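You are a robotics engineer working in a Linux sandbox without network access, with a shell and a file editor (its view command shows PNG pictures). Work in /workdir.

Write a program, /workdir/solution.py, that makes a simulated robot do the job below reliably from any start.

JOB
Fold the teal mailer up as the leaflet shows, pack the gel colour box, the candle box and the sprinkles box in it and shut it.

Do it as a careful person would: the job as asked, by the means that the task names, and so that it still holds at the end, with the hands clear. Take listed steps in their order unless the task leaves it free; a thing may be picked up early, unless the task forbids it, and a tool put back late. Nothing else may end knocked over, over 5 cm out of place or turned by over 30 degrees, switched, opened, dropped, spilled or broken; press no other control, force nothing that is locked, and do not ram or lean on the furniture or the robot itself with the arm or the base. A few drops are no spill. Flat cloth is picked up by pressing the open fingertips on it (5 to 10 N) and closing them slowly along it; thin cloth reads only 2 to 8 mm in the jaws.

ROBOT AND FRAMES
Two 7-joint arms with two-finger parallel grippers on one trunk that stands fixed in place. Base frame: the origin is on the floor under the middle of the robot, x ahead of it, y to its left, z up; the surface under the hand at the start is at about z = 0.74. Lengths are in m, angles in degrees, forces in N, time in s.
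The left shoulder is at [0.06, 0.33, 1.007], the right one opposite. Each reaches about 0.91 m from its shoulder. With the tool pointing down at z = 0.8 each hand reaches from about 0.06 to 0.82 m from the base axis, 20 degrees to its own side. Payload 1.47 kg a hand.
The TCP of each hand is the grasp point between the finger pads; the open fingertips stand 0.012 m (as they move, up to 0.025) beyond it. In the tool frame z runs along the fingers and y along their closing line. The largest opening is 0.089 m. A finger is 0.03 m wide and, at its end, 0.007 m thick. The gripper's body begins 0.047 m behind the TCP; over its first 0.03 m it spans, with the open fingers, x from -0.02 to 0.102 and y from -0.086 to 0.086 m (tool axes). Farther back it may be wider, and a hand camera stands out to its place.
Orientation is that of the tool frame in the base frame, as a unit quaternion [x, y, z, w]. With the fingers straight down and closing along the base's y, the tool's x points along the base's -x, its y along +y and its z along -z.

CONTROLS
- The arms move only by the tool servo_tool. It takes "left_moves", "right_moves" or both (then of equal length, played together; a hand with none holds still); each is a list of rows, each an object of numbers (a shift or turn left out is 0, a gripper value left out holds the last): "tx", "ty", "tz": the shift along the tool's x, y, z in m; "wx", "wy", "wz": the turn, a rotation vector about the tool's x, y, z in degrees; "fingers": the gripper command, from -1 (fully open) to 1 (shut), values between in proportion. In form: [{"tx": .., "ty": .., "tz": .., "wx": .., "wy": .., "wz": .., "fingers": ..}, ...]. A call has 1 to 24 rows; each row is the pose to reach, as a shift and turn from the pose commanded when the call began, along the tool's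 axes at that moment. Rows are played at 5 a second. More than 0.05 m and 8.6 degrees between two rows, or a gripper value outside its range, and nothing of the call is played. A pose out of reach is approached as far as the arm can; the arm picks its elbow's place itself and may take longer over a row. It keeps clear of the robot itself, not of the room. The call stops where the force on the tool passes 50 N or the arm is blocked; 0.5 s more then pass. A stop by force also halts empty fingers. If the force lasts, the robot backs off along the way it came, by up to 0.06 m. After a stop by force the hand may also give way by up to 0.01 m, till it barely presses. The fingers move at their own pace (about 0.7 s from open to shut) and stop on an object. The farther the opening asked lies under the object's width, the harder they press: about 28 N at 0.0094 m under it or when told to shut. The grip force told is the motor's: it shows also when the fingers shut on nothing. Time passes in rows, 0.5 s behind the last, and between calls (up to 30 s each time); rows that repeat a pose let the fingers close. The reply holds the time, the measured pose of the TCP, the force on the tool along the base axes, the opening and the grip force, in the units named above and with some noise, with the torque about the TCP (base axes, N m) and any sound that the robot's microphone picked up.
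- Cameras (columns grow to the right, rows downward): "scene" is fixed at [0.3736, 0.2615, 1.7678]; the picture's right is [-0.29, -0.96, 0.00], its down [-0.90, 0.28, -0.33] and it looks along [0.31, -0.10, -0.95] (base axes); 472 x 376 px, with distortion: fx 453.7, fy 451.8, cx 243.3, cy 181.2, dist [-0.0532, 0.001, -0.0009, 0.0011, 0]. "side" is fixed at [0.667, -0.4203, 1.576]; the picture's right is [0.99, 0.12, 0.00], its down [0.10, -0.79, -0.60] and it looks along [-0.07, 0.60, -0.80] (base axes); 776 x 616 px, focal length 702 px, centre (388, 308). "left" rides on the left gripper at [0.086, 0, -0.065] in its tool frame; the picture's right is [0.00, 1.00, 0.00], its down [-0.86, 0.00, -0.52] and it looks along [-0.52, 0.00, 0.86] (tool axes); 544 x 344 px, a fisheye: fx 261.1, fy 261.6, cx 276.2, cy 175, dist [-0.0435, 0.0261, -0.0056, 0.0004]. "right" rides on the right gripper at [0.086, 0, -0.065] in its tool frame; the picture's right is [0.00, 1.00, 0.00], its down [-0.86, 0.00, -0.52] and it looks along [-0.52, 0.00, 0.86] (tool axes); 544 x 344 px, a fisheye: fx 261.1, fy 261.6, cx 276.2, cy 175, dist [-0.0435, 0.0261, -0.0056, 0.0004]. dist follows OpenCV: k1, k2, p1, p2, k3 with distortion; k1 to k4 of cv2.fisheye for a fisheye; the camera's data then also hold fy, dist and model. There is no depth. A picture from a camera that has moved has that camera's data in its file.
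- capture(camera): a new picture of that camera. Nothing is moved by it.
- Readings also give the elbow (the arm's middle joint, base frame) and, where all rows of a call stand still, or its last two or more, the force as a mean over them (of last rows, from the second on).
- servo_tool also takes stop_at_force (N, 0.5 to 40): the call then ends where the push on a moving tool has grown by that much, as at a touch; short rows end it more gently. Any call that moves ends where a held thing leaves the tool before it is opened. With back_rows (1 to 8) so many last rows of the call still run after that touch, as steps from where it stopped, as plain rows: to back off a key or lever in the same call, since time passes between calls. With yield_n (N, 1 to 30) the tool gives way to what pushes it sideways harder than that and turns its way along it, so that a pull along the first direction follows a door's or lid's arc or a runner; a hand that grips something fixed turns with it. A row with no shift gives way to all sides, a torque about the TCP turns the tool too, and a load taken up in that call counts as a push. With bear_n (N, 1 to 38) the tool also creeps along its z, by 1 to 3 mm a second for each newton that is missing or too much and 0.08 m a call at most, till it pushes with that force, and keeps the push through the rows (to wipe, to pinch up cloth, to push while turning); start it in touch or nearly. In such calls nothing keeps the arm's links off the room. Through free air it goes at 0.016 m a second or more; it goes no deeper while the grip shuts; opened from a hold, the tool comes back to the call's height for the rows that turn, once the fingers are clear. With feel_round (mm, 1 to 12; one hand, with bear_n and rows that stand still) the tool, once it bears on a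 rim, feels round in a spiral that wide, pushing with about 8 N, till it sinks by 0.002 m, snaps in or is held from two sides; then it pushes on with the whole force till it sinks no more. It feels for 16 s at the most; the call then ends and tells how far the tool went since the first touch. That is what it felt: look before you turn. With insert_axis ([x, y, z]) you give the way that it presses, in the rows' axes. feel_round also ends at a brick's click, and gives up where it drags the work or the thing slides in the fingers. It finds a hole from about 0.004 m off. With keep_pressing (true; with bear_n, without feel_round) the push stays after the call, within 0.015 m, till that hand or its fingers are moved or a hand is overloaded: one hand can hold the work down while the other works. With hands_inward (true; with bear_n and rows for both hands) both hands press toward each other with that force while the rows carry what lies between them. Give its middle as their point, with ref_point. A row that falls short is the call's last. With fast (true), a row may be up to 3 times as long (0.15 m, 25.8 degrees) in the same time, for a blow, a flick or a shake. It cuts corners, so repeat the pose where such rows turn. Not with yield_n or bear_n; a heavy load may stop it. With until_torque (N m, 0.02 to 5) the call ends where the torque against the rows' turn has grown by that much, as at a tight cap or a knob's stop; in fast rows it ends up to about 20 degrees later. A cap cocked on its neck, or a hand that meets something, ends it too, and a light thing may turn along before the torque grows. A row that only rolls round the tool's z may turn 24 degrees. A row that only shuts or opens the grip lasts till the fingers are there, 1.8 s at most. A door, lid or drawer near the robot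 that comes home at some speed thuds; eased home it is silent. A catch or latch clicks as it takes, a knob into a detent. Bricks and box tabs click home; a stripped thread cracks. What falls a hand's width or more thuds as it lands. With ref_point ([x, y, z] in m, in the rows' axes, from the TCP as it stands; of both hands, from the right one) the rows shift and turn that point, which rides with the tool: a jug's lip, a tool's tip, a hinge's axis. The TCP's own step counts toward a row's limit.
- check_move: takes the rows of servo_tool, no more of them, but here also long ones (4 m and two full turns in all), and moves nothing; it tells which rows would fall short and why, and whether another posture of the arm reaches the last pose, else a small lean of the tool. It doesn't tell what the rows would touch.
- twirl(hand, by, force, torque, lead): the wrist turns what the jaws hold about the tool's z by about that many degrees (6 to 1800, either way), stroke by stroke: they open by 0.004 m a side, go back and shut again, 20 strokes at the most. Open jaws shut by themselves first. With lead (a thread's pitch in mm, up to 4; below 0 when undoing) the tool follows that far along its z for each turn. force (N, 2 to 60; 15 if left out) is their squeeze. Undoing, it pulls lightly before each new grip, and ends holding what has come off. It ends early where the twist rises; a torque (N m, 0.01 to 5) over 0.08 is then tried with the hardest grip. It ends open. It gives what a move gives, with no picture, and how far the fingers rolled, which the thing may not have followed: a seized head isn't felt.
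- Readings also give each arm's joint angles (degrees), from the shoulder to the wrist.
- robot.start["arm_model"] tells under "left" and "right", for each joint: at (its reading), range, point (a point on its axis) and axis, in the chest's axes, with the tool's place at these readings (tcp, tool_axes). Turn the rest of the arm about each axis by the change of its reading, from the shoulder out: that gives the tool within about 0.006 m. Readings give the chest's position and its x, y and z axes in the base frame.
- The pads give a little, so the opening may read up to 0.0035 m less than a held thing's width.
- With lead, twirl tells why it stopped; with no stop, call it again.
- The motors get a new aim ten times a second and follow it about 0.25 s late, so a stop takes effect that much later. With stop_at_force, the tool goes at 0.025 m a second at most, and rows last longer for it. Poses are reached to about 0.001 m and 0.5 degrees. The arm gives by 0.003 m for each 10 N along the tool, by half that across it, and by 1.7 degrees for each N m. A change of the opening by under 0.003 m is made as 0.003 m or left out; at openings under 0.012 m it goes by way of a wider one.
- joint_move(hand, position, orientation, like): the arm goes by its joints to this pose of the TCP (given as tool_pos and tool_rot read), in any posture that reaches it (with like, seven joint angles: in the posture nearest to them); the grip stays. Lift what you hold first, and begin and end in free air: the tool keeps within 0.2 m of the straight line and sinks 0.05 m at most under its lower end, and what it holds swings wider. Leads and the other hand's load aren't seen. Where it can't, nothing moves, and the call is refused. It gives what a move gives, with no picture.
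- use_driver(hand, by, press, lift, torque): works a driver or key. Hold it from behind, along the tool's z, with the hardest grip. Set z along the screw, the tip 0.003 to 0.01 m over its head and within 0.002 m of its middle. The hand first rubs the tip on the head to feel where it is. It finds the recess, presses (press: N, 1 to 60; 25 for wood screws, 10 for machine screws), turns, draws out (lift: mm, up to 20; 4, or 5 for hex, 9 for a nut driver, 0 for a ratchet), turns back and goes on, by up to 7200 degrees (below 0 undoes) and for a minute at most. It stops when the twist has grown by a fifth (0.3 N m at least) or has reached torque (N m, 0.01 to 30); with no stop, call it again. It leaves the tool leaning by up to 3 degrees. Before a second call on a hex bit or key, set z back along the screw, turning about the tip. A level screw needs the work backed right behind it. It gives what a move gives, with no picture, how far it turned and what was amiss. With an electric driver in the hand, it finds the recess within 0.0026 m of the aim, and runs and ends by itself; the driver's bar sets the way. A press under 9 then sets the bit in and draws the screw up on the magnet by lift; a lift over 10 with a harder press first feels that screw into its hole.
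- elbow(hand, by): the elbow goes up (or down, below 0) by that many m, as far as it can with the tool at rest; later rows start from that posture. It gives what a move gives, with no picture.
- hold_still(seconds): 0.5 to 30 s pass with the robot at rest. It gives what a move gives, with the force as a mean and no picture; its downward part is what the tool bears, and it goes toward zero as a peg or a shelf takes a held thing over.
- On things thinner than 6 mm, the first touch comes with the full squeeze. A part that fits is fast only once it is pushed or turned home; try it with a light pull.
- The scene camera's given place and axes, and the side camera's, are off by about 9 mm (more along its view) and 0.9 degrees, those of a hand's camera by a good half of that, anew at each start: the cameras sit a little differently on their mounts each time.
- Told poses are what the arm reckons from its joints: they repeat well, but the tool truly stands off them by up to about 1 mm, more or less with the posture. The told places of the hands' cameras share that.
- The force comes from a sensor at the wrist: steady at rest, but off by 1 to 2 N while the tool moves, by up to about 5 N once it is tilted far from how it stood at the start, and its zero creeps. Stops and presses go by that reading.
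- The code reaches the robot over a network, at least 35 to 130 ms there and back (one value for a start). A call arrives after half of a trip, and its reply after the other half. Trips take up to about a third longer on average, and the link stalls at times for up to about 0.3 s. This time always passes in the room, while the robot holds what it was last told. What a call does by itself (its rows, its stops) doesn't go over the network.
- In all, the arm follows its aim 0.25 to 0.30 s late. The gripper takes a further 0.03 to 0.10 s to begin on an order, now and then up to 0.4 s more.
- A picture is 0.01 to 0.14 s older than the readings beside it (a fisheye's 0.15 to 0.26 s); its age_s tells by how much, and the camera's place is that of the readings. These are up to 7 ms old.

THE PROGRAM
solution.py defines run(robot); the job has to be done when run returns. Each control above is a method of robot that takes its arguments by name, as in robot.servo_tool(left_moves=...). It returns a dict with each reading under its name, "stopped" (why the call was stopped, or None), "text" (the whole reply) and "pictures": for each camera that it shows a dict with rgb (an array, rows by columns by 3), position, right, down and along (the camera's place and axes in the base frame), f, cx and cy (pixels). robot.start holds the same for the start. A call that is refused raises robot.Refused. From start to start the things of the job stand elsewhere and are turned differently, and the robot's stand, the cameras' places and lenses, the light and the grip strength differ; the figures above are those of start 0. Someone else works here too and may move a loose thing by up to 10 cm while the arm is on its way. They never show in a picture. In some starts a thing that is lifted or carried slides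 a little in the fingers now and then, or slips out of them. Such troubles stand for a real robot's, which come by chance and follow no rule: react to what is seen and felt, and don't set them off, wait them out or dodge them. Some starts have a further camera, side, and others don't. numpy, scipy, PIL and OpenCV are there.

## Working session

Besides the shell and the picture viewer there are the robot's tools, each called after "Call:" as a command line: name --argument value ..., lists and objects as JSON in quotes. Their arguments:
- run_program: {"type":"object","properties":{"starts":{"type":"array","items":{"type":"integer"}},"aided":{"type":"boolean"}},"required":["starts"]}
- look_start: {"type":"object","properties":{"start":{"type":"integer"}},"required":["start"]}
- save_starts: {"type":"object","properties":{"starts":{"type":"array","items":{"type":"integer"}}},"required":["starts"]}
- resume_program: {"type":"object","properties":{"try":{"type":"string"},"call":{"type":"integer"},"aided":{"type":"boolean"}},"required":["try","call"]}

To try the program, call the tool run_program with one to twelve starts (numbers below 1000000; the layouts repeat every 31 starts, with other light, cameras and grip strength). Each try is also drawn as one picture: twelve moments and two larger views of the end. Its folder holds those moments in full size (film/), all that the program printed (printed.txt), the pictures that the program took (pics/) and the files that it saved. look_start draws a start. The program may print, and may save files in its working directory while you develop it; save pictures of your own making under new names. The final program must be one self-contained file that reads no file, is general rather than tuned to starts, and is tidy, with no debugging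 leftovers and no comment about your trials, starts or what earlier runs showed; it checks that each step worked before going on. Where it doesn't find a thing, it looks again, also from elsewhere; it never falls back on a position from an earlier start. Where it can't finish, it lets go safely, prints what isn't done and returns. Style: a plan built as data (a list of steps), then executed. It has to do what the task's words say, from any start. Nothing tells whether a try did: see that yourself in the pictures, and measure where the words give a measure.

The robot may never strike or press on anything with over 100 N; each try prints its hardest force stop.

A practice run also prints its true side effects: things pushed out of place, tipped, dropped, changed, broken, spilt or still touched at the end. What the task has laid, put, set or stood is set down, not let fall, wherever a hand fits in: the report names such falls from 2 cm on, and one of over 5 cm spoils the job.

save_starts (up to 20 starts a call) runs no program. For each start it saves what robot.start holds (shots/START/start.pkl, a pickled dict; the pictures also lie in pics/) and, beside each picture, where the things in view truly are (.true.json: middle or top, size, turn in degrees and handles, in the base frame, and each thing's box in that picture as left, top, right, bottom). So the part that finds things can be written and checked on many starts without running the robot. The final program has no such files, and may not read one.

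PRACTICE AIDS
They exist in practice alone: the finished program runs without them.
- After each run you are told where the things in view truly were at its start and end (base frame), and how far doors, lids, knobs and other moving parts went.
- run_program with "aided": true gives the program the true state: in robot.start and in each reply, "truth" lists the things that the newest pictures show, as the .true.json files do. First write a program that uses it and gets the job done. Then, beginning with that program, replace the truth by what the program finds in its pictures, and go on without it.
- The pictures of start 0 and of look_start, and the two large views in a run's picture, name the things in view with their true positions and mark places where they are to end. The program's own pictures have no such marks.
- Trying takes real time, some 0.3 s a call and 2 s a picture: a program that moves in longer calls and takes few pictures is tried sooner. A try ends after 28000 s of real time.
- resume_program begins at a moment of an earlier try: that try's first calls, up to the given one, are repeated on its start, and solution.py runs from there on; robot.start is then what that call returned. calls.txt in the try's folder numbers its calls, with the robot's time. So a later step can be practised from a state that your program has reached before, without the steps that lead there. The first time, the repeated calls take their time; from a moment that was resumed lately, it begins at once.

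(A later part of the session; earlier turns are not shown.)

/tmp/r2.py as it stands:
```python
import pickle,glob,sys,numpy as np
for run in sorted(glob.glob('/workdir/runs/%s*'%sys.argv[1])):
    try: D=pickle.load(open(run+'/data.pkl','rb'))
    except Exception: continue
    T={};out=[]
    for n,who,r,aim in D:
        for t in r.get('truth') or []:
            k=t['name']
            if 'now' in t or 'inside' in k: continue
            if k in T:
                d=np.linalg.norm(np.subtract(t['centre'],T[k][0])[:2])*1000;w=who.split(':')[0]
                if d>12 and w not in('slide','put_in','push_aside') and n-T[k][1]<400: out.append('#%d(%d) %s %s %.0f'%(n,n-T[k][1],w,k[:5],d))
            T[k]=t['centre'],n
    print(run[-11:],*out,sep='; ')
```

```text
truly, at the end (base frame, m): teal mailer middle [0.471, 0.13, 0.741], turned -89.0 degrees; gel colour box middle [0.468, 0.19, 0.752], turned -179.0 degrees; teal mailer inside top [0.475, 0.13, 0.743], turned -89.0 degrees; candle box middle [0.474, 0.065, 0.752], turned -179.0 degrees; sprinkles box middle [0.472, 0.127, 0.753], turned -179.0 degrees; teal mailer left wall top middle [0.469, 0.235, 0.81], turned to 79.4 degrees (shut 90.0, open 0.0); teal mailer left outer wall middle [0.469, 0.238, 0.776], turned to 89.7 degrees (shut 90.0, open 0.0); teal mailer left inner wall middle [0.469, 0.231, 0.777], turned to 99.9 degrees (shut 90.0, open 0.0); teal mailer left lid wing middle [0.469, 0.227, 0.782], turned to 89.2 degrees (shut 90.0, open 0.0); teal mailer left back ear middle [0.505, 0.235, 0.774], turned to 89.6 degrees (shut 90.0, open 0.0); teal mailer left front ear middle [0.432, 0.234, 0.775], turned to 89.6 degrees (shut 90.0, open 0.0); teal mailer lid middle [0.471, 0.13, 0.807], turned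 to 90.7 degrees (shut 90.0, open 0.0); teal mailer back wall middle [0.537, 0.131, 0.776], turned to 91.1 degrees (shut 90.0, open 0.0); teal mailer tuck flap middle [0.407, 0.129, 0.775], turned to 88.9 degrees (shut 90.0, open 0.0); teal mailer front wall middle [0.404, 0.128, 0.775], turned to 89.2 degrees (shut 90.0, open 0.0); teal mailer right wall top middle [0.473, 0.025, 0.81], turned to 76.2 degrees (shut 90.0, open 0.0)
truly, parts that move: teal mailer right front ear turns from 90 (shut) to 0 (open) degrees: -0 at the start, -0.8 to 158.4 on the way, 89.6 at the end; teal mailer front wall turns from 90 (shut) to 0 (open) degrees: 0 at the start, 0 to 134.6 on the way, 89.2 at the end; teal mailer right outer wall turns from 90 (shut) to 0 (open) degrees: 0 at the start, -0.5 to 90.4 on the way, 89.8 at the end; teal mailer right inner wall turns from 90 (shut) to 0 (open) degrees: 0 at the start, 0 to 134 on the way, 103 at the end; teal mailer right wall top turns from 90 (shut) to 0 (open) degrees: 0 at the start, 0 to 80.4 on the way, 76.2 at the end; teal mailer left front ear turns from 90 (shut) to 0 (open) degrees: -0 at the start, -0.8 to 157 on the way, 89.6 at the end; teal mailer right back ear turns from 90 (shut) to 0 (open) degrees: 0 at the start, 0 to 159.1 on the way, 89.6 at the end; teal mailer back wall turns from 90 (shut) to 0 (open) degrees: -0 at the start, -1.7 to 118.4 on the way, 91.1 at the end

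start 47: the program ran to its end; ended at 657 s after 419 calls; force stops 0; side effects: none; picture: runs/050_start47/film.png
truly, at the start (base frame, m): teal mailer middle [0.564, 0.217, 0.741], turned -91.0 degrees; gel colour box middle [0.632, -0.132, 0.757], turned -65.0 degrees; teal mailer inside top [0.568, 0.217, 0.743], turned -91.0 degrees; candle box middle [0.463, -0.205, 0.757], turned -64.0 degrees; sprinkles box middle [0.547, -0.169, 0.758], turned -71.0 degrees; black slate board middle [0.547, -0.169, 0.744], turned -67.0 degrees; teal mailer front wall middle [0.464, 0.219, 0.741], turned to 0.0 degrees (shut 90.0, open 0.0); teal mailer right front ear middle [0.463, 0.084, 0.741], turned to -0.0 degrees (shut 90.0, open 0.0); teal mailer right outer wall middle [0.562, 0.075, 0.741], turned to 0.0 degrees (shut 90.0, open 0.0); teal mailer left front ear middle [0.467, 0.354, 0.741], turned to -0.0 degrees (shut 90.0, open 0.0); teal mailer right inner wall middle [0.561, 0.0, 0.741], turned to 0.0 degrees (shut 90.0, open 0.0); teal mailer right wall top middle [0.561, 0.037, 0.741], turned to 0.0 degrees (shut 90.0, open 0.0); teal mailer left outer wall middle [0.567, 0.359, 0.741], turned to 0.0 degrees (shut 90.0, open 0.0); teal mailer back wall middle [0.665, 0.215, 0.741], turned to -0.0 degrees (shut 90.0, open 0.0); teal mailer right back ear middle [0.661, 0.08, 0.741], turned to 0.0 degrees (shut 90.0, open 0.0); teal mailer left wall top middle [0.567, 0.397, 0.741], turned to 0.0 degrees (shut 90.0, open 0.0)
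truly, at the end (base frame, m): teal mailer middle [0.472, 0.143, 0.741], turned -90.0 degrees; gel colour box middle [0.469, 0.202, 0.752], turned 0.0 degrees; teal mailer inside top [0.476, 0.143, 0.743], turned -90.0 degrees; candle box middle [0.472, 0.077, 0.752], turned 1.0 degrees; sprinkles box middle [0.472, 0.139, 0.753], turned 1.0 degrees; teal mailer left wall top middle [0.473, 0.248, 0.81], turned to 79.3 degrees (shut 90.0, open 0.0); teal mailer left outer wall middle [0.473, 0.251, 0.776], turned to 89.7 degrees (shut 90.0, open 0.0); teal mailer left inner wall middle [0.473, 0.244, 0.777], turned to 100.0 degrees (shut 90.0, open 0.0); teal mailer left back ear middle [0.509, 0.248, 0.774], turned to 89.6 degrees (shut 90.0, open 0.0); teal mailer left lid wing middle [0.473, 0.24, 0.782], turned to 91.0 degrees (shut 90.0, open 0.0); teal mailer left front ear middle [0.436, 0.248, 0.775], turned to 89.6 degrees (shut 90.0, open 0.0); teal mailer lid middle [0.472, 0.143, 0.807], turned to 90.7 degrees (shut 90.0, open 0.0); teal mailer back wall middle [0.538, 0.143, 0.776], turned to 91.1 degrees (shut 90.0, open 0.0); teal mailer tuck flap middle [0.408, 0.143, 0.775], turned to 88.9 degrees (shut 90.0, open 0.0); teal mailer front wall middle [0.405, 0.143, 0.775], turned to 89.2 degrees (shut 90.0, open 0.0); black slate board middle [0.547, -0.169, 0.744], turned -67.0 degrees
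truly, parts that move: teal mailer front wall turns from 90 (shut) to 0 (open) degrees: 0 at the start, 0 to 134.9 on the way, 89.2 at the end; teal mailer right front ear turns from 90 (shut) to 0 (open) degrees: -0 at the start, -1.7 to 160.6 on the way, 89.6 at the end; teal mailer right outer wall turns from 90 (shut) to 0 (open) degrees: 0 at the start, -0.5 to 90.4 on the way, 89.7 at the end; teal mailer left front ear turns from 90 (shut) to 0 (open) degrees: -0 at the start, -1.7 to 156 on the way, 89.6 at the end; teal mailer right inner wall turns from 90 (shut) to 0 (open) degrees: 0 at the start, 0 to 136 on the way, 101.9 at the end; teal mailer right wall top turns from 90 (shut) to 0 (open) degrees: 0 at the start, 0 to 81.5 on the way, 77.4 at the end; teal mailer left outer wall turns from 90 (shut) to 0 (open) degrees: 0 at the start, 0 to 90.4 on the way, 89.7 at the end; teal mailer back wall turns from 90 (shut) to 0 (open) degrees: -0 at the start, -1.6 to 127 on the way, 91.1 at the end

start 49: the program ran to its end; ended at 695 s after 426 calls; force stops 0; side effects: none; picture: runs/050_start49/film.png
truly, at the start (base frame, m): teal mailer middle [0.449, 0.196, 0.741], turned -127.0 degrees; gel colour box middle [0.325, -0.154, 0.757], turned 88.0 degrees; teal mailer inside top [0.452, 0.194, 0.743], turned -127.0 degrees; candle box middle [0.509, -0.166, 0.757], turned 89.0 degrees; sprinkles box middle [0.417, -0.16, 0.758], turned 82.0 degrees; teal mailer left outer wall middle [0.535, 0.31, 0.741], turned to 0.0 degrees (shut 90.0, open 0.0); teal mailer front wall middle [0.369, 0.257, 0.741], turned to 0.0 degrees (shut 90.0, open 0.0); teal mailer back wall middle [0.529, 0.135, 0.741], turned to -0.0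 degrees (shut 90.0, open 0.0); teal mailer left front ear middle [0.452, 0.364, 0.741], turned to -0.0 degrees (shut 90.0, open 0.0); teal mailer left wall top middle [0.558, 0.34, 0.741], turned to 0.0 degrees (shut 90.0, open 0.0); teal mailer left back ear middle [0.61, 0.244, 0.741], turned to 0.0 degrees (shut 90.0, open 0.0); teal mailer left inner wall middle [0.58, 0.369, 0.741], turned to 0.0 degrees (shut 90.0, open 0.0); black slate board middle [0.417, -0.16, 0.744], turned 86.0 degrees; teal mailer right outer wall middle [0.363, 0.083, 0.741], turned to 0.0 degrees (shut 90.0, open 0.0); teal mailer lid middle [0.608, 0.076, 0.741], turned to 0.0 degrees (shut 90.0, open 0.0); teal mailer right front ear middle [0.288, 0.149, 0.741], turned to -0.0 degrees (shut 90.0, open 0.0)
truly, at the end (base frame, m): teal mailer middle [0.473, 0.132, 0.741], turned -89.0 degrees; gel colour box middle [0.478, 0.193, 0.752], turned -179.0 degrees; teal mailer inside top [0.477, 0.132, 0.743], turned -89.0 degrees; candle box middle [0.474, 0.07, 0.752], turned -180.0 degrees; sprinkles box middle [0.476, 0.131, 0.753], turned 180.0 degrees; teal mailer left wall top middle [0.472, 0.237, 0.81], turned to 78.4 degrees (shut 90.0, open 0.0); teal mailer left outer wall middle [0.472, 0.24, 0.776], turned to 89.7 degrees (shut 90.0, open 0.0); teal mailer left inner wall middle [0.472, 0.233, 0.777], turned to 100.9 degrees (shut 90.0, open 0.0); teal mailer left back ear middle [0.508, 0.238, 0.774], turned to 89.6 degrees (shut 90.0, open 0.0); teal mailer left lid wing middle [0.472, 0.229, 0.782], turned to 91.2 degrees (shut 90.0, open 0.0); teal mailer left front ear middle [0.435, 0.237, 0.775], turned to 89.6 degrees (shut 90.0, open 0.0); teal mailer lid middle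 [0.473, 0.132, 0.807], turned to 90.7 degrees (shut 90.0, open 0.0); black slate board middle [0.417, -0.16, 0.744], turned 86.0 degrees; teal mailer back wall middle [0.539, 0.133, 0.776], turned to 91.1 degrees (shut 90.0, open 0.0); teal mailer tuck flap middle [0.409, 0.131, 0.775], turned to 88.9 degrees (shut 90.0, open 0.0); teal mailer front wall middle [0.406, 0.131, 0.775], turned to 89.2 degrees (shut 90.0, open 0.0)
truly, parts that move: teal mailer left outer wall turns from 90 (shut) to 0 (open) degrees: 0 at the start, 0 to 90.4 on the way, 89.7 at the end; teal mailer front wall turns from 90 (shut) to 0 (open) degrees: 0 at the start, 0 to 134.5 on the way, 89.2 at the end; teal mailer back wall turns from 90 (shut) to 0 (open) degrees: -0 at the start, -1.6 to 126.4 on the way, 91.1 at the end; teal mailer left front ear turns from 90 (shut) to 0 (open) degrees: -0 at the start, -0.7 to 155.3 on the way, 89.6 at the end; teal mailer left wall top turns from 90 (shut) to 0 (open) degrees: 0 at the start, 0 to 80.5 on the way, 78.4 at the end; teal mailer left back ear turns from 90 (shut) to 0 (open) degrees: 0 at the start, -0.1 to 159.1 on the way, 89.6 at the end; teal mailer left inner wall turns from 90 (shut) to 0 (open) degrees: 0 at the start, 0 to 128.8 on the way, 100.9 at the end; teal mailer right outer wall turns from 90 (shut) to 0 (open) degrees: 0 at the start, -0.4 to 90.4 on the way, 89.7 at the end

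start 52: the program ran to its end; ended at 690 s after 418 calls; force stops 0; side effects: none; picture: runs/050_start52/film.png
truly, at the start (base frame, m): teal mailer middle [0.453, 0.101, 0.741], turned -77.0 degrees; gel colour box middle [0.377, -0.244, 0.757], turned 85.0 degrees; teal mailer inside top [0.457, 0.102, 0.743], turned -77.0 degrees; candle box middle [0.559, -0.267, 0.757], turned 86.0 degrees; sprinkles box middle [0.468, -0.255, 0.758], turned 79.0 degrees; teal mailer front wall middle [0.356, 0.078, 0.741], turned to 0.0 degrees (shut 90.0, open 0.0); teal mailer right outer wall middle [0.486, -0.037, 0.741], turned to 0.0 degrees (shut 90.0, open 0.0); teal mailer back wall middle [0.551, 0.124, 0.741], turned to -0.0 degrees (shut 90.0, open 0.0); teal mailer right front ear middle [0.387, -0.053, 0.741], turned to -0.0 degrees (shut 90.0, open 0.0); teal mailer right back ear middle [0.581, -0.008, 0.741], turned to 0.0 degrees (shut 90.0, open 0.0); teal mailer right wall top middle [0.494, -0.074, 0.741], turned to 0.0 degrees (shut 90.0, open 0.0); teal mailer right inner wall middle [0.503, -0.11, 0.741], turned to 0.0 degrees (shut 90.0, open 0.0); teal mailer left outer wall middle [0.421, 0.24, 0.741], turned to 0.0 degrees (shut 90.0, open 0.0); teal mailer left front ear middle [0.326, 0.21, 0.741], turned to -0.0 degrees (shut 90.0, open 0.0); teal mailer left back ear middle [0.519, 0.255, 0.741], turned to 0.0 degrees (shut 90.0, open 0.0); teal mailer lid middle [0.648, 0.147, 0.741], turned to 0.0 degrees (shut 90.0, open 0.0)
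truly, at the end (base frame, m): teal mailer middle [0.476, 0.134, 0.741], turned -90.0 degrees; gel colour box middle [0.476, 0.196, 0.752], turned -179.0 degrees; teal mailer inside top [0.48, 0.134, 0.743], turned -90.0 degrees; candle box middle [0.48, 0.071, 0.752], turned -179.0 degrees; sprinkles box middle [0.473, 0.131, 0.753], turned -179.0 degrees; teal mailer left wall top middle [0.475, 0.239, 0.81], turned to 78.5 degrees (shut 90.0, open 0.0); teal mailer left outer wall middle [0.475, 0.242, 0.776], turned to 89.7 degrees (shut 90.0, open 0.0); teal mailer left inner wall middle [0.475, 0.235, 0.777], turned to 100.8 degrees (shut 90.0, open 0.0); teal mailer left lid wing middle [0.475, 0.231, 0.782], turned to 89.2 degrees (shut 90.0, open 0.0); teal mailer left back ear middle [0.511, 0.239, 0.774], turned to 89.6 degrees (shut 90.0, open 0.0); teal mailer left front ear middle [0.438, 0.239, 0.775], turned to 89.6 degrees (shut 90.0, open 0.0); teal mailer lid middle [0.476, 0.134, 0.807], turned to 90.7 degrees (shut 90.0, open 0.0); teal mailer back wall middle [0.542, 0.134, 0.776], turned to 91.1 degrees (shut 90.0, open 0.0); teal mailer tuck flap middle [0.412, 0.133, 0.775], turned to 88.9 degrees (shut 90.0, open 0.0); teal mailer front wall middle [0.409, 0.133, 0.775], turned to 89.2 degrees (shut 90.0, open 0.0); black slate board middle [0.468, -0.255, 0.744], turned 83.0 degrees
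truly, parts that move: teal mailer front wall turns from 90 (shut) to 0 (open) degrees: 0 at the start, 0 to 134.5 on the way, 89.2 at the end; teal mailer right outer wall turns from 90 (shut) to 0 (open) degrees: 0 at the start, -0.3 to 90.4 on the way, 89.7 at the end; teal mailer back wall turns from 90 (shut) to 0 (open) degrees: -0 at the start, -1.6 to 125.8 on the way, 91.1 at the end; teal mailer right front ear turns from 90 (shut) to 0 (open) degrees: -0 at the start, -0.5 to 161.7 on the way, 89.6 at the end; teal mailer right back ear turns from 90 (shut) to 0 (open) degrees: 0 at the start, 0 to 158.3 on the way, 89.6 at the end; teal mailer right wall top turns from 90 (shut) to 0 (open) degrees: 0 at the start, 0 to 81.1 on the way, 77.1 at the end; teal mailer right inner wall turns from 90 (shut) to 0 (open) degrees: 0 at the start, 0 to 134.1 on the way, 102.1 at the end; teal mailer left outer wall turns from 90 (shut) to 0 (open) degrees: 0 at the start, 0 to 90.4 on the way, 89.7 at the end

start 56: the program ran to its end; ended at 658 s after 413 calls; force stops 0; side effects: none; picture: runs/050_start56/film.png
truly, at the start (base frame, m): teal mailer middle [0.498, 0.151, 0.741], turned -57.0 degrees; gel colour box middle [0.537, -0.277, 0.757], turned -96.0 degrees; teal mailer inside top [0.501, 0.153, 0.743], turned -57.0 degrees; candle box middle [0.354, -0.251, 0.757], turned -95.0 degrees; sprinkles box middle [0.446, -0.264, 0.758], turned -102.0 degrees; teal mailer front wall middle [0.414, 0.096, 0.741], turned to 0.0 degrees (shut 90.0, open 0.0); teal mailer right front ear middle [0.489, -0.016, 0.741], turned to -0.0 degrees (shut 90.0, open 0.0); teal mailer right outer wall middle [0.576, 0.032, 0.741],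 turned to 0.0 degrees (shut 90.0, open 0.0); teal mailer left front ear middle [0.341, 0.209, 0.741], turned to -0.0 degrees (shut 90.0, open 0.0); teal mailer back wall middle [0.582, 0.207, 0.741], turned to -0.0 degrees (shut 90.0, open 0.0); black slate board middle [0.446, -0.264, 0.744], turned -98.0 degrees; teal mailer left outer wall middle [0.42, 0.27, 0.741], turned to 0.0 degrees (shut 90.0, open 0.0); teal mailer right wall top middle [0.597, 0.001, 0.741], turned to 0.0 degrees (shut 90.0, open 0.0); teal mailer right back ear middle [0.655, 0.093, 0.741], turned to 0.0 degrees (shut 90.0, open 0.0); teal mailer left wall top middle [0.399, 0.301, 0.741], turned to 0.0 degrees (shut 90.0, open 0.0); teal mailer right inner wall middle [0.617, -0.03, 0.741], turned to 0.0 degrees (shut 90.0, open 0.0)
truly, at the end (base frame, m): teal mailer middle [0.47, 0.133, 0.741], turned -90.0 degrees; gel colour box middle [0.468, 0.192, 0.752], turned 0.0 degrees; teal mailer inside top [0.474, 0.133, 0.743], turned -90.0 degrees; candle box middle [0.468, 0.068, 0.752], turned 1.0 degrees; sprinkles box middle [0.466, 0.129, 0.753], turned 1.0 degrees; teal mailer left wall top middle [0.47, 0.238, 0.81], turned to 78.5 degrees (shut 90.0, open 0.0); teal mailer left outer wall middle [0.47, 0.242, 0.776], turned to 89.7 degrees (shut 90.0, open 0.0); teal mailer left inner wall middle [0.47, 0.235, 0.777], turned to 100.8 degrees (shut 90.0, open 0.0); teal mailer left back ear middle [0.505, 0.238, 0.774], turned to 89.6 degrees (shut 90.0, open 0.0); teal mailer left lid wing middle [0.47, 0.23, 0.782], turned to 91.0 degrees (shut 90.0, open 0.0); teal mailer left front ear middle [0.433, 0.238, 0.775], turned to 89.6 degrees (shut 90.0, open 0.0); teal mailer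 lid middle [0.47, 0.133, 0.807], turned to 90.7 degrees (shut 90.0, open 0.0); teal mailer back wall middle [0.536, 0.134, 0.776], turned to 91.1 degrees (shut 90.0, open 0.0); teal mailer tuck flap middle [0.406, 0.133, 0.775], turned to 88.9 degrees (shut 90.0, open 0.0); teal mailer front wall middle [0.403, 0.133, 0.775], turned to 89.2 degrees (shut 90.0, open 0.0); black slate board middle [0.446, -0.264, 0.744], turned -98.0 degrees
truly, parts that move: teal mailer front wall turns from 90 (shut) to 0 (open) degrees: 0 at the start, 0 to 134.5 on the way, 89.2 at the end; teal mailer right front ear turns from 90 (shut) to 0 (open) degrees: -0 at the start, -0.8 to 160 on the way, 89.6 at the end; teal mailer right outer wall turns from 90 (shut) to 0 (open) degrees: 0 at the start, -0.3 to 90.4 on the way, 89.7 at the end; teal mailer left front ear turns from 90 (shut) to 0 (open) degrees: -0 at the start, -0.8 to 155.7 on the way, 89.6 at the end; teal mailer back wall turns from 90 (shut) to 0 (open) degrees: -0 at the start, -1.6 to 123.2 on the way, 91.1 at the end; teal mailer left outer wall turns from 90 (shut) to 0 (open) degrees: 0 at the start, 0 to 90.4 on the way, 89.7 at the end; teal mailer right wall top turns from 90 (shut) to 0 (open) degrees: 0 at the start, 0 to 80.9 on the way, 77.4 at the end; teal mailer right back ear turns from 90 (shut) to 0 (open) degrees: 0 at the start, 0 to 159.8 on the way, 89.6 at the end

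start 57: the program ran to its end; ended at 664 s after 413 calls; force stops 0; side effects: none; picture: runs/050_start57/film.png
truly, at the start (base frame, m): teal mailer middle [0.439, 0.175, 0.741], turned -85.0 degrees; gel colour box middle [0.391, -0.247, 0.757], turned 79.0 degrees; teal mailer inside top [0.443, 0.176, 0.743], turned -85.0 degrees; candle box middle [0.57, -0.289, 0.757], turned 80.0 degrees; sprinkles box middle [0.48, -0.268, 0.758], turned 73.0 degrees; teal mailer right outer wall middle [0.452, 0.033, 0.741], turned to 0.0 degrees (shut 90.0, open 0.0); teal mailer back wall middle [0.539, 0.184, 0.741], turned to -0.0 degrees (shut 90.0, open 0.0); teal mailer front wall middle [0.339, 0.166, 0.741], turned to 0.0 degrees (shut 90.0, open 0.0); teal mailer right wall top middle [0.455, -0.004, 0.741], turned to 0.0 degrees (shut 90.0, open 0.0); teal mailer right back ear middle [0.55, 0.05, 0.741], turned to 0.0 degrees (shut 90.0, open 0.0); teal mailer right front ear middle [0.352, 0.032, 0.741], turned to -0.0 degrees (shut 90.0, open 0.0); teal mailer right inner wall middle [0.458, -0.04, 0.741], turned to 0.0 degrees (shut 90.0, open 0.0); black slate board middle [0.48, -0.268, 0.744], turned 77.0 degrees; teal mailer left outer wall middle [0.426, 0.317, 0.741], turned to 0.0 degrees (shut 90.0, open 0.0); teal mailer lid middle [0.638, 0.193, 0.741], turned to 0.0 degrees (shut 90.0, open 0.0); teal mailer right lid wing middle [0.65, 0.071, 0.741], turned to 0.0 degrees (shut 90.0, open 0.0)
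truly, at the end (base frame, m): teal mailer middle [0.476, 0.133, 0.741], turned -88.0 degrees; gel colour box middle [0.474, 0.193, 0.752], turned -179.0 degrees; teal mailer inside top [0.48, 0.133, 0.743], turned -88.0 degrees; candle box middle [0.48, 0.071, 0.752], turned -177.0 degrees; sprinkles box middle [0.479, 0.133, 0.753], turned -179.0 degrees; teal mailer left wall top middle [0.473, 0.238, 0.81], turned to 78.7 degrees (shut 90.0, open 0.0); teal mailer left outer wall middle [0.473, 0.242, 0.776], turned to 89.7 degrees (shut 90.0, open 0.0); teal mailer left inner wall middle [0.473, 0.235, 0.777], turned to 100.6 degrees (shut 90.0, open 0.0); teal mailer left back ear middle [0.509, 0.239, 0.774], turned to 89.6 degrees (shut 90.0, open 0.0); teal mailer left lid wing middle [0.474, 0.23, 0.782], turned to 91.1 degrees (shut 90.0, open 0.0); teal mailer left front ear middle [0.436, 0.237, 0.775], turned to 89.6 degrees (shut 90.0, open 0.0); teal mailer lid middle [0.476, 0.133, 0.807], turned to 90.7 degrees (shut 90.0, open 0.0); teal mailer back wall middle [0.542, 0.135, 0.776], turned to 91.1 degrees (shut 90.0, open 0.0); teal mailer tuck flap middle [0.412, 0.131, 0.775], turned to 89.0 degrees (shut 90.0, open 0.0); teal mailer front wall middle [0.409, 0.131, 0.775], turned to 89.2 degrees (shut 90.0, open 0.0); teal mailer right wall top middle [0.479, 0.028, 0.81], turned to 76.6 degrees (shut 90.0, open 0.0)
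truly, parts that move: teal mailer right outer wall turns from 90 (shut) to 0 (open) degrees: 0 at the start, -0.4 to 90.5 on the way, 89.7 at the end; teal mailer back wall turns from 90 (shut) to 0 (open) degrees: -0 at the start, -1.6 to 127.5 on the way, 91.1 at the end; teal mailer front wall turns from 90 (shut) to 0 (open) degrees: 0 at the start, 0 to 134.8 on the way, 89.2 at the end; teal mailer right wall top turns from 90 (shut) to 0 (open) degrees: 0 at the start, 0 to 80.7 on the way, 76.6 at the end; teal mailer right back ear turns from 90 (shut) to 0 (open) degrees: 0 at the start, 0 to 158.8 on the way, 89.6 at the end; teal mailer right front ear turns from 90 (shut) to 0 (open) degrees: -0 at the start, -1.5 to 160.2 on the way, 89.6 at the end; teal mailer right inner wall turns from 90 (shut) to 0 (open) degrees: 0 at the start, 0 to 135.3 on the way, 102.6 at the end; teal mailer left outer wall turns from 90 (shut) to 0 (open) degrees: 0 at the start, 0 to 90.4 on the way, 89.7 at the end

start 58: the program ran to its end; ended at 669 s after 413 calls; force stops 0; side effects: none; picture: runs/050_start58/film.png
truly, at the start (base frame, m): teal mailer middle [0.499, 0.152, 0.741], turned -52.0 degrees; gel colour box middle [0.563, -0.232, 0.757], turned -119.0 degrees; teal mailer inside top [0.502, 0.154, 0.743], turned -52.0 degrees; candle box middle [0.405, -0.138, 0.757], turned -118.0 degrees; sprinkles box middle [0.484, -0.185, 0.758], turned -125.0 degrees; black slate board middle [0.484, -0.185, 0.744], turned -121.0 degrees; teal mailer front wall middle [0.419, 0.091, 0.741], turned to 0.0 degrees (shut 90.0, open 0.0); teal mailer left front ear middle [0.337, 0.198, 0.741], turned to -0.0 degrees (shut 90.0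, open 0.0); teal mailer left outer wall middle [0.411, 0.265, 0.741], turned to 0.0 degrees (shut 90.0, open 0.0); teal mailer right front ear middle [0.503, -0.015, 0.741], turned to -0.0 degrees (shut 90.0, open 0.0); teal mailer left wall top middle [0.388, 0.294, 0.741], turned to 0.0 degrees (shut 90.0, open 0.0); teal mailer right outer wall middle [0.586, 0.039, 0.741], turned to 0.0 degrees (shut 90.0, open 0.0); teal mailer left inner wall middle [0.366, 0.323, 0.741], turned to 0.0 degrees (shut 90.0, open 0.0); teal mailer back wall middle [0.578, 0.214, 0.741], turned to -0.0 degrees (shut 90.0, open 0.0); teal mailer right inner wall middle [0.631, -0.019, 0.741], turned to 0.0 degrees (shut 90.0, open 0.0); teal mailer left back ear middle [0.494, 0.32, 0.741], turned to 0.0 degrees (shut 90.0, open 0.0)
truly, at the end (base frame, m): teal mailer middle [0.471, 0.13, 0.741], turned -89.0 degrees; gel colour box middle [0.471, 0.191, 0.752], turned 1.0 degrees; teal mailer inside top [0.475, 0.13, 0.743], turned -89.0 degrees; candle box middle [0.47, 0.066, 0.752], turned 2.0 degrees; sprinkles box middle [0.471, 0.128, 0.753], turned 1.0 degrees; teal mailer left wall top middle [0.47, 0.235, 0.81], turned to 80.8 degrees (shut 90.0, open 0.0); teal mailer left outer wall middle [0.47, 0.239, 0.776], turned to 89.7 degrees (shut 90.0, open 0.0); teal mailer left inner wall middle [0.47, 0.232, 0.777], turned to 98.5 degrees (shut 90.0, open 0.0); teal mailer left back ear middle [0.506, 0.236, 0.774], turned to 89.6 degrees (shut 90.0, open 0.0); teal mailer left lid wing middle [0.47, 0.227, 0.782], turned to 90.9 degrees (shut 90.0, open 0.0); teal mailer left front ear middle [0.433, 0.235, 0.775], turned to 89.6 degrees (shut 90.0, open 0.0); teal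 mailer lid middle [0.471, 0.13, 0.807], turned to 90.7 degrees (shut 90.0, open 0.0); black slate board middle [0.484, -0.185, 0.744], turned -121.0 degrees; teal mailer back wall middle [0.537, 0.131, 0.776], turned to 91.1 degrees (shut 90.0, open 0.0); teal mailer tuck flap middle [0.407, 0.13, 0.775], turned to 88.9 degrees (shut 90.0, open 0.0); teal mailer front wall middle [0.404, 0.13, 0.775], turned to 89.2 degrees (shut 90.0, open 0.0)
truly, parts that move: teal mailer front wall turns from 90 (shut) to 0 (open) degrees: 0 at the start, 0 to 134.8 on the way, 89.2 at the end; teal mailer left front ear turns from 90 (shut) to 0 (open) degrees: -0 at the start, -1 to 157 on the way, 89.6 at the end; teal mailer left outer wall turns from 90 (shut) to 0 (open) degrees: 0 at the start, 0 to 90.4 on the way, 89.7 at the end; teal mailer right front ear turns from 90 (shut) to 0 (open) degrees: -0 at the start, -1 to 159.9 on the way, 89.6 at the end; teal mailer left wall top turns from 90 (shut) to 0 (open) degrees: 0 at the start, -0.1 to 82.1 on the way, 80.8 at the end; teal mailer right outer wall turns from 90 (shut) to 0 (open) degrees: 0 at the start, -0.3 to 90.4 on the way, 89.7 at the end; teal mailer left inner wall turns from 90 (shut) to 0 (open) degrees: 0 at the start, 0 to 131.2 on the way, 98.5 at the end; teal mailer back wall turns from 90 (shut) to 0 (open) degrees: -0 at the start, -1.5 to 128.1 on the way, 91.1 at the end
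```

```bash
cd /workdir/runs; grep -h PRINT 050*/log.txt | sort | uniq -c | cut -c1-200; for d in 0[0-4]*; do m=$(grep -o -h -E '[lr]wt=[0-9]+' $d/log.txt 2>/dev/null | cut -d= -f2 | sort -n | tail -1); [ -n "$m" ] && [ "$m" -ge 84 ] && echo -n "$d:$m "; done; echo; grep -E "lwt=" 048_start36/log.txt | awk '{s=$1" "$3; for(i=4;i<=NF;i++) {if($i~/^lwt/) s=s" "$i; if($i=="L") s=s" "$(i+1)}; printf "%s; ", s}' | cut -c1200-2600; echo; for r in 050_start33 050_start39; do grep -E "^#.*rwt=" $r/log.txt | tail -12 | awk '{s=$1" "$3; for(i=4;i<=NF;i++) {if($i~/^rwt/) s=s" "$i; if($i=="R") s=s" "$(i+1)}; printf "%s; ", s}'; echo; done
```

```text
      1 PRINT Could not pack the gel colour box: stopped in row 6 (right hand): the held thing left the tool; the commanded pose is now the measured one
     12 PRINT The mailer is folded, packed and shut.
020_start14:84 033_start14:86 040_start14:84 043_start14:91 048_start36:94 
30 roll_side:6 lwt=85 -3,1,4; #331 press_harder:3 lwt=84 -1,5,12; #332 press_harder:3 lwt=85 1,5,23; #333 press_harder:3 lwt=88 0,5,30; #334 press_harder:3 lwt=91 1,3,37; #336 press_harder:3 lwt=92 0,3,39; #337 press_harder:3 lwt=93 -1,2,41; #338 withdraw:5 lwt=94 -1,2,42; #341 withdraw:12 lwt=93 0,0,0; == bw=89 lwt=93; 

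#178 roll_side:11 rwt=10 -1,0,1; #180 press:1 rwt=36 -3,0,4; #181 press:2 rwt=52 5,-4,11; #182 press:3 rwt=59 4,-1,10; #183 press_harder:3 rwt=60 -4,4,14; #184 press_harder:3 rwt=66 -5,4,24; #185 press_harder:3 rwt=81 -4,3,29; #186 let_go:2 rwt=80 1,-1,0; #197 pinch:1 rwt=79 -1,-1,0; #230 let_go:2 rwt=78 0,-1,0; #337 fold_flap:9 rwt=77 0,-2,4; #378 let_go:2 rwt=76 0,-1,1; 
#176 raise_side:9 rwt=13 3,2,3; #180 roll_side:11 rwt=11 1,2,3; #181 press:1 rwt=40 -2,2,6; #182 press:2 rwt=55 4,-2,11; #183 press:3 rwt=59 2,1,9; #184 press_harder:3 rwt=61 -3,4,16; #185 press_harder:3 rwt=67 -3,4,24; #186 press_harder:3 rwt=80 -4,4,29; #198 pinch:1 rwt=79 -1,-1,0; #232 let_go:2 rwt=78 1,0,0; #348 fold_wing:11 rwt=77 2,2,1; #380 let_go:2 rwt=76 1,1,1; 
```

```bash
cd /workdir/runs; for d in 050_*; do echo -n "${d:9} "; awk '/^== 13.1 /{p++;next} /^== 13.4|^PRINT/{if(p)p=9} p==1' $d/log.txt | grep -v -E ' P |^==' | sed -E 's/ +/ /g; s/^(look )?#[0-9]+ //; s/^t[0-9]* [a-z_]*:[0-9]*//; s/,74[0-9]//; s/ (gel|can|spr|wi.|riw|rwt|llw|rlw|lwt|liw|bw|fw)=[^ ]*//g; s/ R .*//; s/ L [-0-9]*,[-0-9]*,/ F/; s/[a-z_]* ag ([0-9.]*) [0-9.]*s err/ ERR/' | tr '\n' ';' | cut -c1-330; echo; done
```

```text
33  F3; ERR -0.3,-1.2,0.0; m481,130/-91/0 l=51 F4; l=54 tf=121 F1; ERR -0.2,-1.3,0.1 flap=107(121); m479,130/-90/0 l=72 tf=105 F5; m478,130/-90/0 l=75 tf=101 F4; ERR 0.4,-0.7,0.2 flap=104(101); l=82 tf=97 F4; m477,130/-90/0 l=91 tf=89 F14; F24; m469,132/-91/0 F0;

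35  l=55 tf=83 F3; ERR 0.7,-0.3,-0.1; m482,131/-90/0 l=54 F4; l=56 tf=118 F1; ERR 1.6,-0.1,-0.0; m481,131/-90/0 l=70 tf=106 F5; m480,131/-90/0 l=74 tf=102 F3; ERR 1.2,3.5,-0.9 flap=102(102); m479,131/-90/0 l=84 tf=95 F4; l=91 tf=89 F17; F24; m471,133/-90/0 F0;

37  F4; ERR 0.4,-0.6,-0.3; m485,129/-91/0 l=50 F4; l=53 tf=118 F2; ERR -0.4,-0.7,-0.2; m483,129/-90/0 l=72 tf=104 F5; l=75 tf=101 F4; ERR 1.1,-0.4,-0.6 flap=101(101); m482,129/-91/0 l=84 tf=95 F4; l=91 tf=89 F17; F25; m475,131/-91/0 F0;

39  l=48 tf=83 F4; ERR 0.5,-1.8,0.4; m486,132/-90/0 l=46 F4; l=48 tf=120 F2; ERR 1.3,-0.6,0.1; m483,132/-90/0 l=71 tf=108 F7; m482,132/-90/0 l=75 tf=101 F4; ERR 0.6,0.9,-0.9 flap=102(101); m480,132/-89/0 l=85 tf=94 F4; l=91 tf=89 F21; F24; m472,134/-89/0 l=90 F0;

44  m484,128/-90/0 l=52 F5; ERR 1.3,-0.4,0.2; m482,128/-90/0 l=51 F4; l=54 tf=119 F2; ERR 1.8,-0.2,-0.1 flap=108(119); m481,128/-90/0 l=69 tf=108 F6; m480,128/-90/0 l=72 tf=102 F4; ERR 1.8,0.3,0.1 flap=103(102); m479,128/-90/0 l=82 tf=96 F5; l=91 tf=89 F16; F24; m471,130/-90/0 F1;

46  l=50 tf=82 F4; ERR 0.2,-0.6,0.2; m481,128/-89/0 F3; l=53 tf=119 F1; ERR 1.2,-1.0,0.2; l=68 tf=106 F6; m480,128/-89/0 l=71 tf=102 F2; ERR 0.9,0.1,0.5 flap=105(102); m479,128/-89/0 l=80 tf=98 F3; l=91 tf=89 F13; F23; F26; m471,130/-89/0 F0;

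47  l=53 F4; ERR 0.7,-0.6,0.4; m484,141/-91/0 l=52 F4; l=55 tf=117 F1; ERR 0.7,-0.6,0.3 wa-=98(90); m483,141/-90/0 l=68 tf=106 F6; l=70 tf=103 F4; ERR 1.1,-0.7,0.2 wa-=100(90) flap=102(103); m481,141/-90/0 l=80 tf=98 F4; l=91 tf=89 F15; F23; F27; m472,143/-90/0 F0;

49  tf=83 F3; ERR 0.9,-1.1,0.2; m482,130/-90/0 l=52 F3; l=54 tf=118 F1; ERR 1.8,-0.6,-0.0; m481,130/-90/0 l=70 tf=105 F4; l=72 tf=103 F3; ERR 1.4,-0.4,0.2 flap=104(103); m479,130/-89/0 l=81 tf=98 F3; l=91 tf=89 F14; F24; m473,132/-89/0 F-1;

52  l=52 tf=84 F4; ERR 0.1,-1.6,-0.0; m488,131/-90/0 l=50 F4; m489,131/-90/0 l=53 tf=121 F1; ERR -0.2,-1.6,0.1 flap=114(121); m486,131/-90/0 l=72 tf=107 F6; m485,132/-90/0 l=76 tf=100 F3; ERR 0.8,-0.8,0.0 wa-=104(90) flap=102(100); m483,132/-90/0 l=84 tf=95 F4; l=91 tf=89 F17; F24; m476,134/-90/0 F0;

56  l=53 tf=84 F5; ERR 1.1,-0.3,-0.0; m482,131/-90/0 l=52 F4; l=55 tf=117 F2; ERR 2.5,-0.1,0.0; m480,131/-90/0 l=73 tf=103 F5; m480,130/-90/0 l=75 tf=101 F3; ERR 1.5,0.2,-0.2 flap=102(101); m479,131/-90/0 l=82 tf=97 F4; l=91 tf=89 F15; F25; m470,133/-90/0 F0;

57  m487,131/-89/0 l=53 tf=84 F4; ERR -0.1,-1.0,0.3; F4; l=56 tf=118 F1; ERR 0.4,-1.5,0.3 flap=110(119); m486,131/-88/0 l=70 tf=106 F6; m485,131/-88/0 l=73 tf=102 F3; ERR 0.5,-1.2,0.2 flap=104(102); m484,131/-88/0 l=81 tf=98 F4; l=91 tf=89 F15; F25; m476,133/-88/0 F0;

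58  tf=82 F4; ERR -0.2,-1.3,0.5; m482,128/-90/0 l=51 F4; l=54 tf=118 F2; ERR 1.7,-1.6,0.1 flap=112(118); m481,128/-90/0 l=68 tf=106 F6; m480,128/-90/0 l=71 tf=103 F4; ERR 0.5,-0.9,0.3 flap=104(103); m478,128/-90/0 l=81 tf=97 F3; l=91 tf=89 F14; F23; m471,130/-89/0 F0;
```

```bash
cd /workdir/src; cat b_1model.py; sed -n 1,94p b_2vision.py; cat b_3things.py; python3 /tmp/r2.py 050 | sed -E 's/; #[0-9]+\(1\) (kink_front|pinch|pinch_lid) [a-z ]+[0-9]+//g' | tr '\n' ' '
```

```text
# ------------------------------------------------------------------------------------ mailer

FRONT, BACK = -1, 1
CARD = 3.0
HALF_LENGTH, HALF_DEPTH, HEIGHT = 108.3, 66.5, 68.3

Panel = namedtuple("Panel", "parent way hinge outline")


def mirrored(half, axis):
    """An outline made of `half` and its mirror image, with coordinate `axis` turned round."""
    half = np.array(half, float)
    return np.r_[half, (half * np.where(np.arange(2) == axis, -1, 1))[::-1]]


def cutting_pattern():
    """The panels of the flat blank: what each hangs on, which way it points, its crease and outline."""
    panels = {
        "floor": Panel(None, Y, 0, mirrored([(108.3, -66.5), (108.3, 66.5)], 0)),
        ("wall", FRONT): Panel("floor", -Y, 66.5, mirrored(
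            [(105, -66.5), (105, -134.3), (11, -134.3), (9, -127.5), (3.5, -123.8)], 0)),
        ("wall", BACK): Panel("floor", Y, 66.5, mirrored([(105, 66.5), (105, 134.8)], 0)),
        "lid": Panel(("wall", BACK), Y, 134.8, mirrored([(96.5, 134.8), (96.5, 264.5)], 0)),
        "flap": Panel("lid", Y, 264.5, mirrored(
            [(93, 264.5), (93, 309), (90.7, 317.5), (84.5, 323.7), (76, 326)], 0)),
    }
    ear = np.array([(105, 132.7), (141.5, 130.5), (166.5, 117), (166.5, 74.5), (163, 70.3), (105, 70.3)])
    wing = np.array([(96.3, 137), (105, 138), (120, 146), (135, 161), (147, 178), (156, 193), (156, 237), (96.3, 258)])
    for side in (LEFT, RIGHT):
        for end in (FRONT, BACK):
            panels["ear", side, end] = Panel(("wall", end), side * X, 105, ear * [side, end])
        panels["wing", side] = Panel("lid", side * X, 96.3, wing * [side, 1])
        parent = "floor"
        for name, (x0, y0), (x1, y1) in (("outer", (108.3, 68.5), (176.2, 68.5)), ("top", (176.2, 64.5), (183.1, 64.5)),
                                         ("inner", (183.1, 64.5), (249.7, 61.5))):
            panels[name, side] = Panel(parent, side * X, x0, mirrored([(side * x0, y0), (side * x1, y1)], 1))
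            parent = name, side
    return panels


PANELS = cutting_pattern()


def folded(angles):
    """For each panel, the turn and shift that take it from the flat blank to where these folds put it."""
    places = {None: (np.eye(3), np.zeros(3))}
    for name, panel in PANELS.items():
        R, t = places[panel.parent]
        if angles.get(name):
            Q, hinge = rot(np.cross(panel.way, Z), angles[name]), panel.hinge * panel.way + CARD / 2 * Z
            R, t = R @ Q, t + R @ (hinge - Q @ hinge)
        places[name] = R, t
    return places


def trace(outline, spacing):
    """Points along a closed outline, and the outline's direction at each."""
    points, ways = [], []
    for a, b in zip(outline, np.roll(outline, -1, axis=0)):
        count = int(np.linalg.norm(b - a) / spacing) + 1
        points += [a + (b - a) * (i + 0.5) / count for i in range(count)]
        ways += [unit(b - a)] * count
    return np.array(points), np.array(ways)


class Shape:
    """The edges of all panels, as points."""

    def __init__(self, spacing=7):
        traces = [trace(panel.outline, spacing) for panel in PANELS.values()]
        self.panel = np.concatenate([[i] * len(points) for i, (points, _) in enumerate(traces)])
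        points, ways = map(np.concatenate, zip(*traces))
        self.points, self.ways = np.c_[points, np.full(len(points), CARD / 2)], np.c_[ways, np.zeros(len(ways))]

    def place(self, frame, angles):
        """Where the points are, in the middle of the card, with the edge's direction and the card's normal."""
        places = folded(angles)
        R, t = (np.array([places[name][i] for name in PANELS])[self.panel] for i in (0, 1))
        return (frame.to_base(np.einsum("nij,nj->ni", R, self.points) + t),
                np.einsum("nij,nj->ni", R, self.ways) @ frame.R.T, R[:, :, 2] @ frame.R.T)

    def inside(self, angles):
        """Points spread over the faces of the panels, in the mailer's frame."""
        points = self.place(BASE, angles)[0] - BASE.origin
        middles = np.array([points[self.panel == i].mean(0) for i in range(len(PANELS))])[self.panel]
        share = np.resize([0.85, 0.7, 0.4, 0.85, 0.6], len(points))[:, None]
        return (middles + share * (points - middles))[::3]


SHAPE = Shape()


# ------------------------------------------------------------------------------------ vision

WOOD = np.array([1.0, 0.80, 0.58])  # the tint to which every camera's picture of the table is balanced
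MOUNT_DOUBT = [7, 7, 9, 0.7, 0.7, 0.7]


class View:
    """One picture, the place it was taken from, and what colour each pixel is."""

    def __init__(self, name, picture):
        self.name, self.picture = name, picture
        self.rgb = picture["rgb"].astype(np.float32)
        self.focal = np.array([picture["f"], picture.get("fy", picture["f"])])
        self.centre = np.array([picture["cx"], picture["cy"]])
        self.correct(np.zeros(6))

    def correct(self, error):
        """Allow for the camera sitting off its told place by this shift and turn, in its own axes."""
        told = Rotation.from_matrix(np.array([self.picture[axis] for axis in ("right", "down", "along")]).T)
        self.position = np.array(self.picture["position"]) * 1000 + told.apply(error[:3])
        self.axes = (told * Rotation.from_rotvec(error[3:], degrees=True)).as_matrix()

    def project(self, points):
        x, y, z = np.moveaxis((points - self.position) @ self.axes, -1, 0)
        if self.picture.get("model") == "fisheye":
            r = np.hypot(x, y) + 1e-9
            theta = np.arctan2(r, z)
            scale = theta * np.polyval([*self.picture["dist"][::-1], 1], np.minimum(theta, 1.2) ** 2) / r
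            x, y = x * scale, y * scale
        else:
            k1, k2, p1, p2, k3 = self.picture.get("dist", np.zeros(5))
            x, y = x / z, y / z
            r2 = np.minimum(x * x + y * y, 0.7)
            scale = 1 + r2 * (k1 + r2 * (k2 + r2 * k3))
            x, y = (x * scale + 2 * p1 * x * y + p2 * (r2 + 2 * x * x),
                    y * scale + p1 * (r2 + 2 * y * y) + 2 * p2 * x * y)
        return np.stack([x, y], -1) * self.focal + self.centre

    def table_tint(self):
        """The median colour of the wood in view."""
        spots = np.stack(np.meshgrid(np.arange(380, 800, 6), np.arange(-400, 600, 6), [TABLE]), -1)
        colours = sample(self.rgb, self.project(spots)).reshape(-1, 3)
        red, green, blue = colours.T
        wooden = (red > 1.1 * green) & (green > 1.15 * blue) & (blue > 25) & (red < 253)
        require(wooden.sum() > 200, f"the {self.name} camera does not show the table")
        return np.median(colours[wooden], axis=0)

    def classify(self, tint):
        """Balance the colours by the table's tint, and mark teal card and bare wood."""
        self.balanced = cv2.GaussianBlur(self.rgb, (0, 0), 0.6) * np.float32(WOOD / tint)
        red, green, blue = np.moveaxis(self.balanced, -1, 0)
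        self.contrast = green - red
        self.teal = (green > 1.25 * red + 0.015) & (blue > 1.1 * red)
        self.wood = (green < 0.9 * red) & (green > 0.68 * red) & (blue < 0.76 * red) & (blue > 0.38 * red) & (red > 0.2)
        self.merit = np.float32(self.teal) - self.wood


class Eyes:
    """The cameras that every start has, with the tint and the mounting error of each."""

    CAMERAS = "scene", "left", "right"

    def __init__(self, robot):
        self.robot, self.tints = robot, {}
        self.mounts = {name: np.zeros(6) for name in self.CAMERAS}

    def shoot(self, cameras=CAMERAS):
        time.sleep(0.3)  # a picture is older than the pose that comes with it
        return [View(name, self.robot.capture(camera=name)["pictures"][name]) for name in cameras]

    def learn_tints(self, views):
        self.tints = {name: np.median([view.table_tint() for view in views if view.name == name], axis=0)
                      for name in self.CAMERAS}

    def develop(self, views):
        for view in views:
            view.correct(self.mounts[view.name])
            view.classify(self.tints[view.name])
        return views

    def views(self, cameras=CAMERAS):
        return self.develop(self.shoot(cameras))


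def sample(image, pixels):
    """The image's values at these pixel places, interpolated, and 0 outside it."""
    if image.ndim == 3:
        return np.stack([sample(image[..., channel], pixels) for channel in range(3)], -1)
    return map_coordinates(np.float32(image), [pixels[..., 1], pixels[..., 0]], order=1)


def facing(view, points, normals):


# ------------------------------------------------------------------------------- small boxes

Item = namedtuple("Item", "length width height colour")
ITEMS = {
    "gel colour box": Item(95, 50, 18, "white"),
    "candle box": Item(90, 46, 19, "yellow"),
    "sprinkles box": Item(80, 52, 20, "pink"),
}
BOARD = 8.0


def print_colours(view):
    """Where the picture is white, yellow and pink."""
    red, green, blue = np.moveaxis(view.balanced, -1, 0)
    yellow = (blue < 0.68 * green) & (green - blue > 2.1 * (red - green)) & (green < 1.1 * red) & (red > 0.3)
    pink = (red > 1.15 * green) & (blue > green) & (blue < red) & (red > 0.3)
    white = (blue > 0.84 * green) & (green > 0.9 * red) & (green < 1.15 * red) & (green > 0.5)
    return {"white": white, "yellow": yellow, "pink": pink}


def patches(view, colour):
    """The convex outlines of the patches of this colour, each with and without the glare beside it."""
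    colours = print_colours(view)
    others = np.any([mask for name, mask in colours.items() if name not in (colour, "white")], axis=0)
    brightness = view.balanced[..., 1]
    masks = ([colours[colour] & (brightness > least) for least in (0.5, 0.65, 0.85)] if colour == "white"
             else [colours[colour], colours[colour] | (brightness > 0.85) & ~view.wood])
    for mask in masks:
        mask = cv2.morphologyEx(np.uint8(mask), cv2.MORPH_OPEN, np.ones((3, 3)))
        mask = cv2.morphologyEx(mask, cv2.MORPH_CLOSE, np.ones((7, 7)))
        for contour in cv2.findContours(mask, cv2.RETR_EXTERNAL, cv2.CHAIN_APPROX_SIMPLE)[0]:
            hull = cv2.convexHull(contour)[:, 0]
            if cv2.contourArea(hull) > 400:
                within = cv2.fillConvexPoly(np.zeros_like(mask), hull, 1) > 0
                if colours[colour][within].mean() > max(0.25, 3 * others[within].mean()):
                    yield hull


def box_edges(item):
    """Points along the upper and lower edges of a small box."""
    corners = mirrored([(item.length / 2, -item.width / 2), (item.length / 2, item.width / 2)], 0)
    ring = np.r_[corners, trace(corners, 20)[0]]
    return np.concatenate([np.c_[ring, np.full(len(ring), z)] for z in (0, item.height)])


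def locate(view, item, foot, near, distance):
    """Where the box lies within this distance of `near`, given the height of its underside; None if it is not seen."""
    offsets = np.stack(np.meshgrid(*[np.linspace(-distance, distance, 61)] * 2, [0]), -1).reshape(-1, 3)
    spots = [*near[:2], TABLE + foot + item.height] + offsets
    pixels, edges = view.project(spots), box_edges(item) + foot * Z
    ways = np.array(cos_sin(np.arange(0, 360, 10)))
    best, least = None, 2.5

    def misses(place, hull):
        scale = view.focal[0] / np.linalg.norm(Frame(*place).to_base(foot * Z) - view.position)
        gaps = (view.project(Frame(*place).to_base(edges)) @ ways).max(axis=0) - (hull @ ways).max(axis=0)
        return (gaps - np.clip(gaps.mean(), -1.5, 1.5)) / scale

    for hull in patches(view, item.colour):
        nearest = np.linalg.norm(pixels - (hull.min(axis=0) + hull.max(axis=0)) / 2, axis=1).argmin()
        if cv2.pointPolygonTest(hull, tuple(pixels[nearest]), False) < 0:
            continue
        guess = min(([*spots[nearest, :2], yaw] for yaw in range(0, 180, 15)), key=lambda place: np.abs(misses(place, hull)).mean())
        if np.abs(misses(guess, hull)).mean() < 14:
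            result = least_squares(misses, guess, args=(hull,), loss="soft_l1")
            if np.abs(result.fun).mean() < least:
                best, least = Frame(*result.x), np.abs(result.fun).mean()
    return best


def footing(view, item, place):
    """The height of what the box lies on, by what shows round it: the table, the mailer or the board."""
    ring = view.project(place.to_base(box_edges(item) * [1.2, 1.4, 0] + BOARD / 2 * Z))
    if sample(view.teal, ring).mean() > 0.5:
        return CARD
    return 0 if sample(view.wood, ring).mean() > 0.75 else BOARD


# ------------------------------------------------------------------------- room on the table

class Room:
    """The table's front edge, and how far each spot is from the other things on the table."""

    CORNER, CELL = np.array([100, -500]), 4

    def __init__(self, views, frame):
        x, y = np.meshgrid(*(corner + self.CELL * np.arange(count) for corner, count in zip(self.CORNER, (230, 320))))
        spots = np.stack([x, y, np.full(x.shape, TABLE)], -1)
        rises = sum(np.median(np.diff(-sample(view.contrast, view.project(spots[100:250])), axis=1), axis=0) for view in views)
        self.edge = x[0, 20 + np.convolve(rises, [1, 2, 1], "same")[20:85].argmax()] + self.CELL / 2
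        free = np.zeros(x.shape, np.uint8)
        outline = self.cells(SHAPE.place(frame, {})[0])
        for i in range(len(PANELS)):
            cv2.fillPoly(free, [np.int32(outline[SHAPE.panel == i])], 1)
        bare = sum(sample(cv2.erode(np.uint8(view.wood), np.ones((3, 3))), view.project(spots)) for view in views) > 1.5
        free |= cv2.morphologyEx(np.uint8(bare), cv2.MORPH_OPEN, np.ones((3, 3)))
        free = cv2.morphologyEx(free | (x < self.edge + 10), cv2.MORPH_CLOSE, np.ones((5, 5)))
        self.clearance = self.CELL * (cv2.distanceTransform(free, cv2.DIST_L2, 5) - cv2.distanceTransform(1 - free, cv2.DIST_L2, 5))

    def cells(self, points):
        return (points[..., :2] - self.CORNER) / self.CELL

    def crowding(self, frames, footprint):
        """By how much the footprint comes too near other things, at the worst of these places."""
        points = np.concatenate([frame.to_base(footprint) for frame in frames])
        return max(0, 15 - sample(self.clearance, self.cells(points)).min())

    def choose(self, options, footprint):
        """The best of these (frame, drawback) pairs that has room for the footprint."""
        return min(options, key=lambda option: option[1] + 10 * self.crowding([option[0]], footprint))[0]

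    def path(self, start, goal, footprint):
        """Places on the way from `start` to `goal`, bowed aside as far as is needed to pass other things."""
        def bowed(bow):
            return [Frame(*(start.origin + f * (goal.origin - start.origin))[:2] + np.sin(np.pi * f) * np.array(bow),
                          start.yaw + f * wrap(goal.yaw - start.yaw)) for f in np.linspace(0.1, 1, 10)]

        def drawback(bow):
            frames = bowed(bow)
            overhang = max(0, self.edge + 90 - min(frame.origin[0] for frame in frames))
            return np.hypot(*bow) + 10 * (self.crowding(frames, footprint) + overhang)

        return bowed(min(((dx, dy) for dx in range(-80, 81, 20) for dy in range(-80, 81, 20)), key=drawback))
050_start33 050_start35 050_start37 050_start39 050_start44 050_start46 050_start47 050_start49 050_start52 050_start56 050_start57 050_start58 
```

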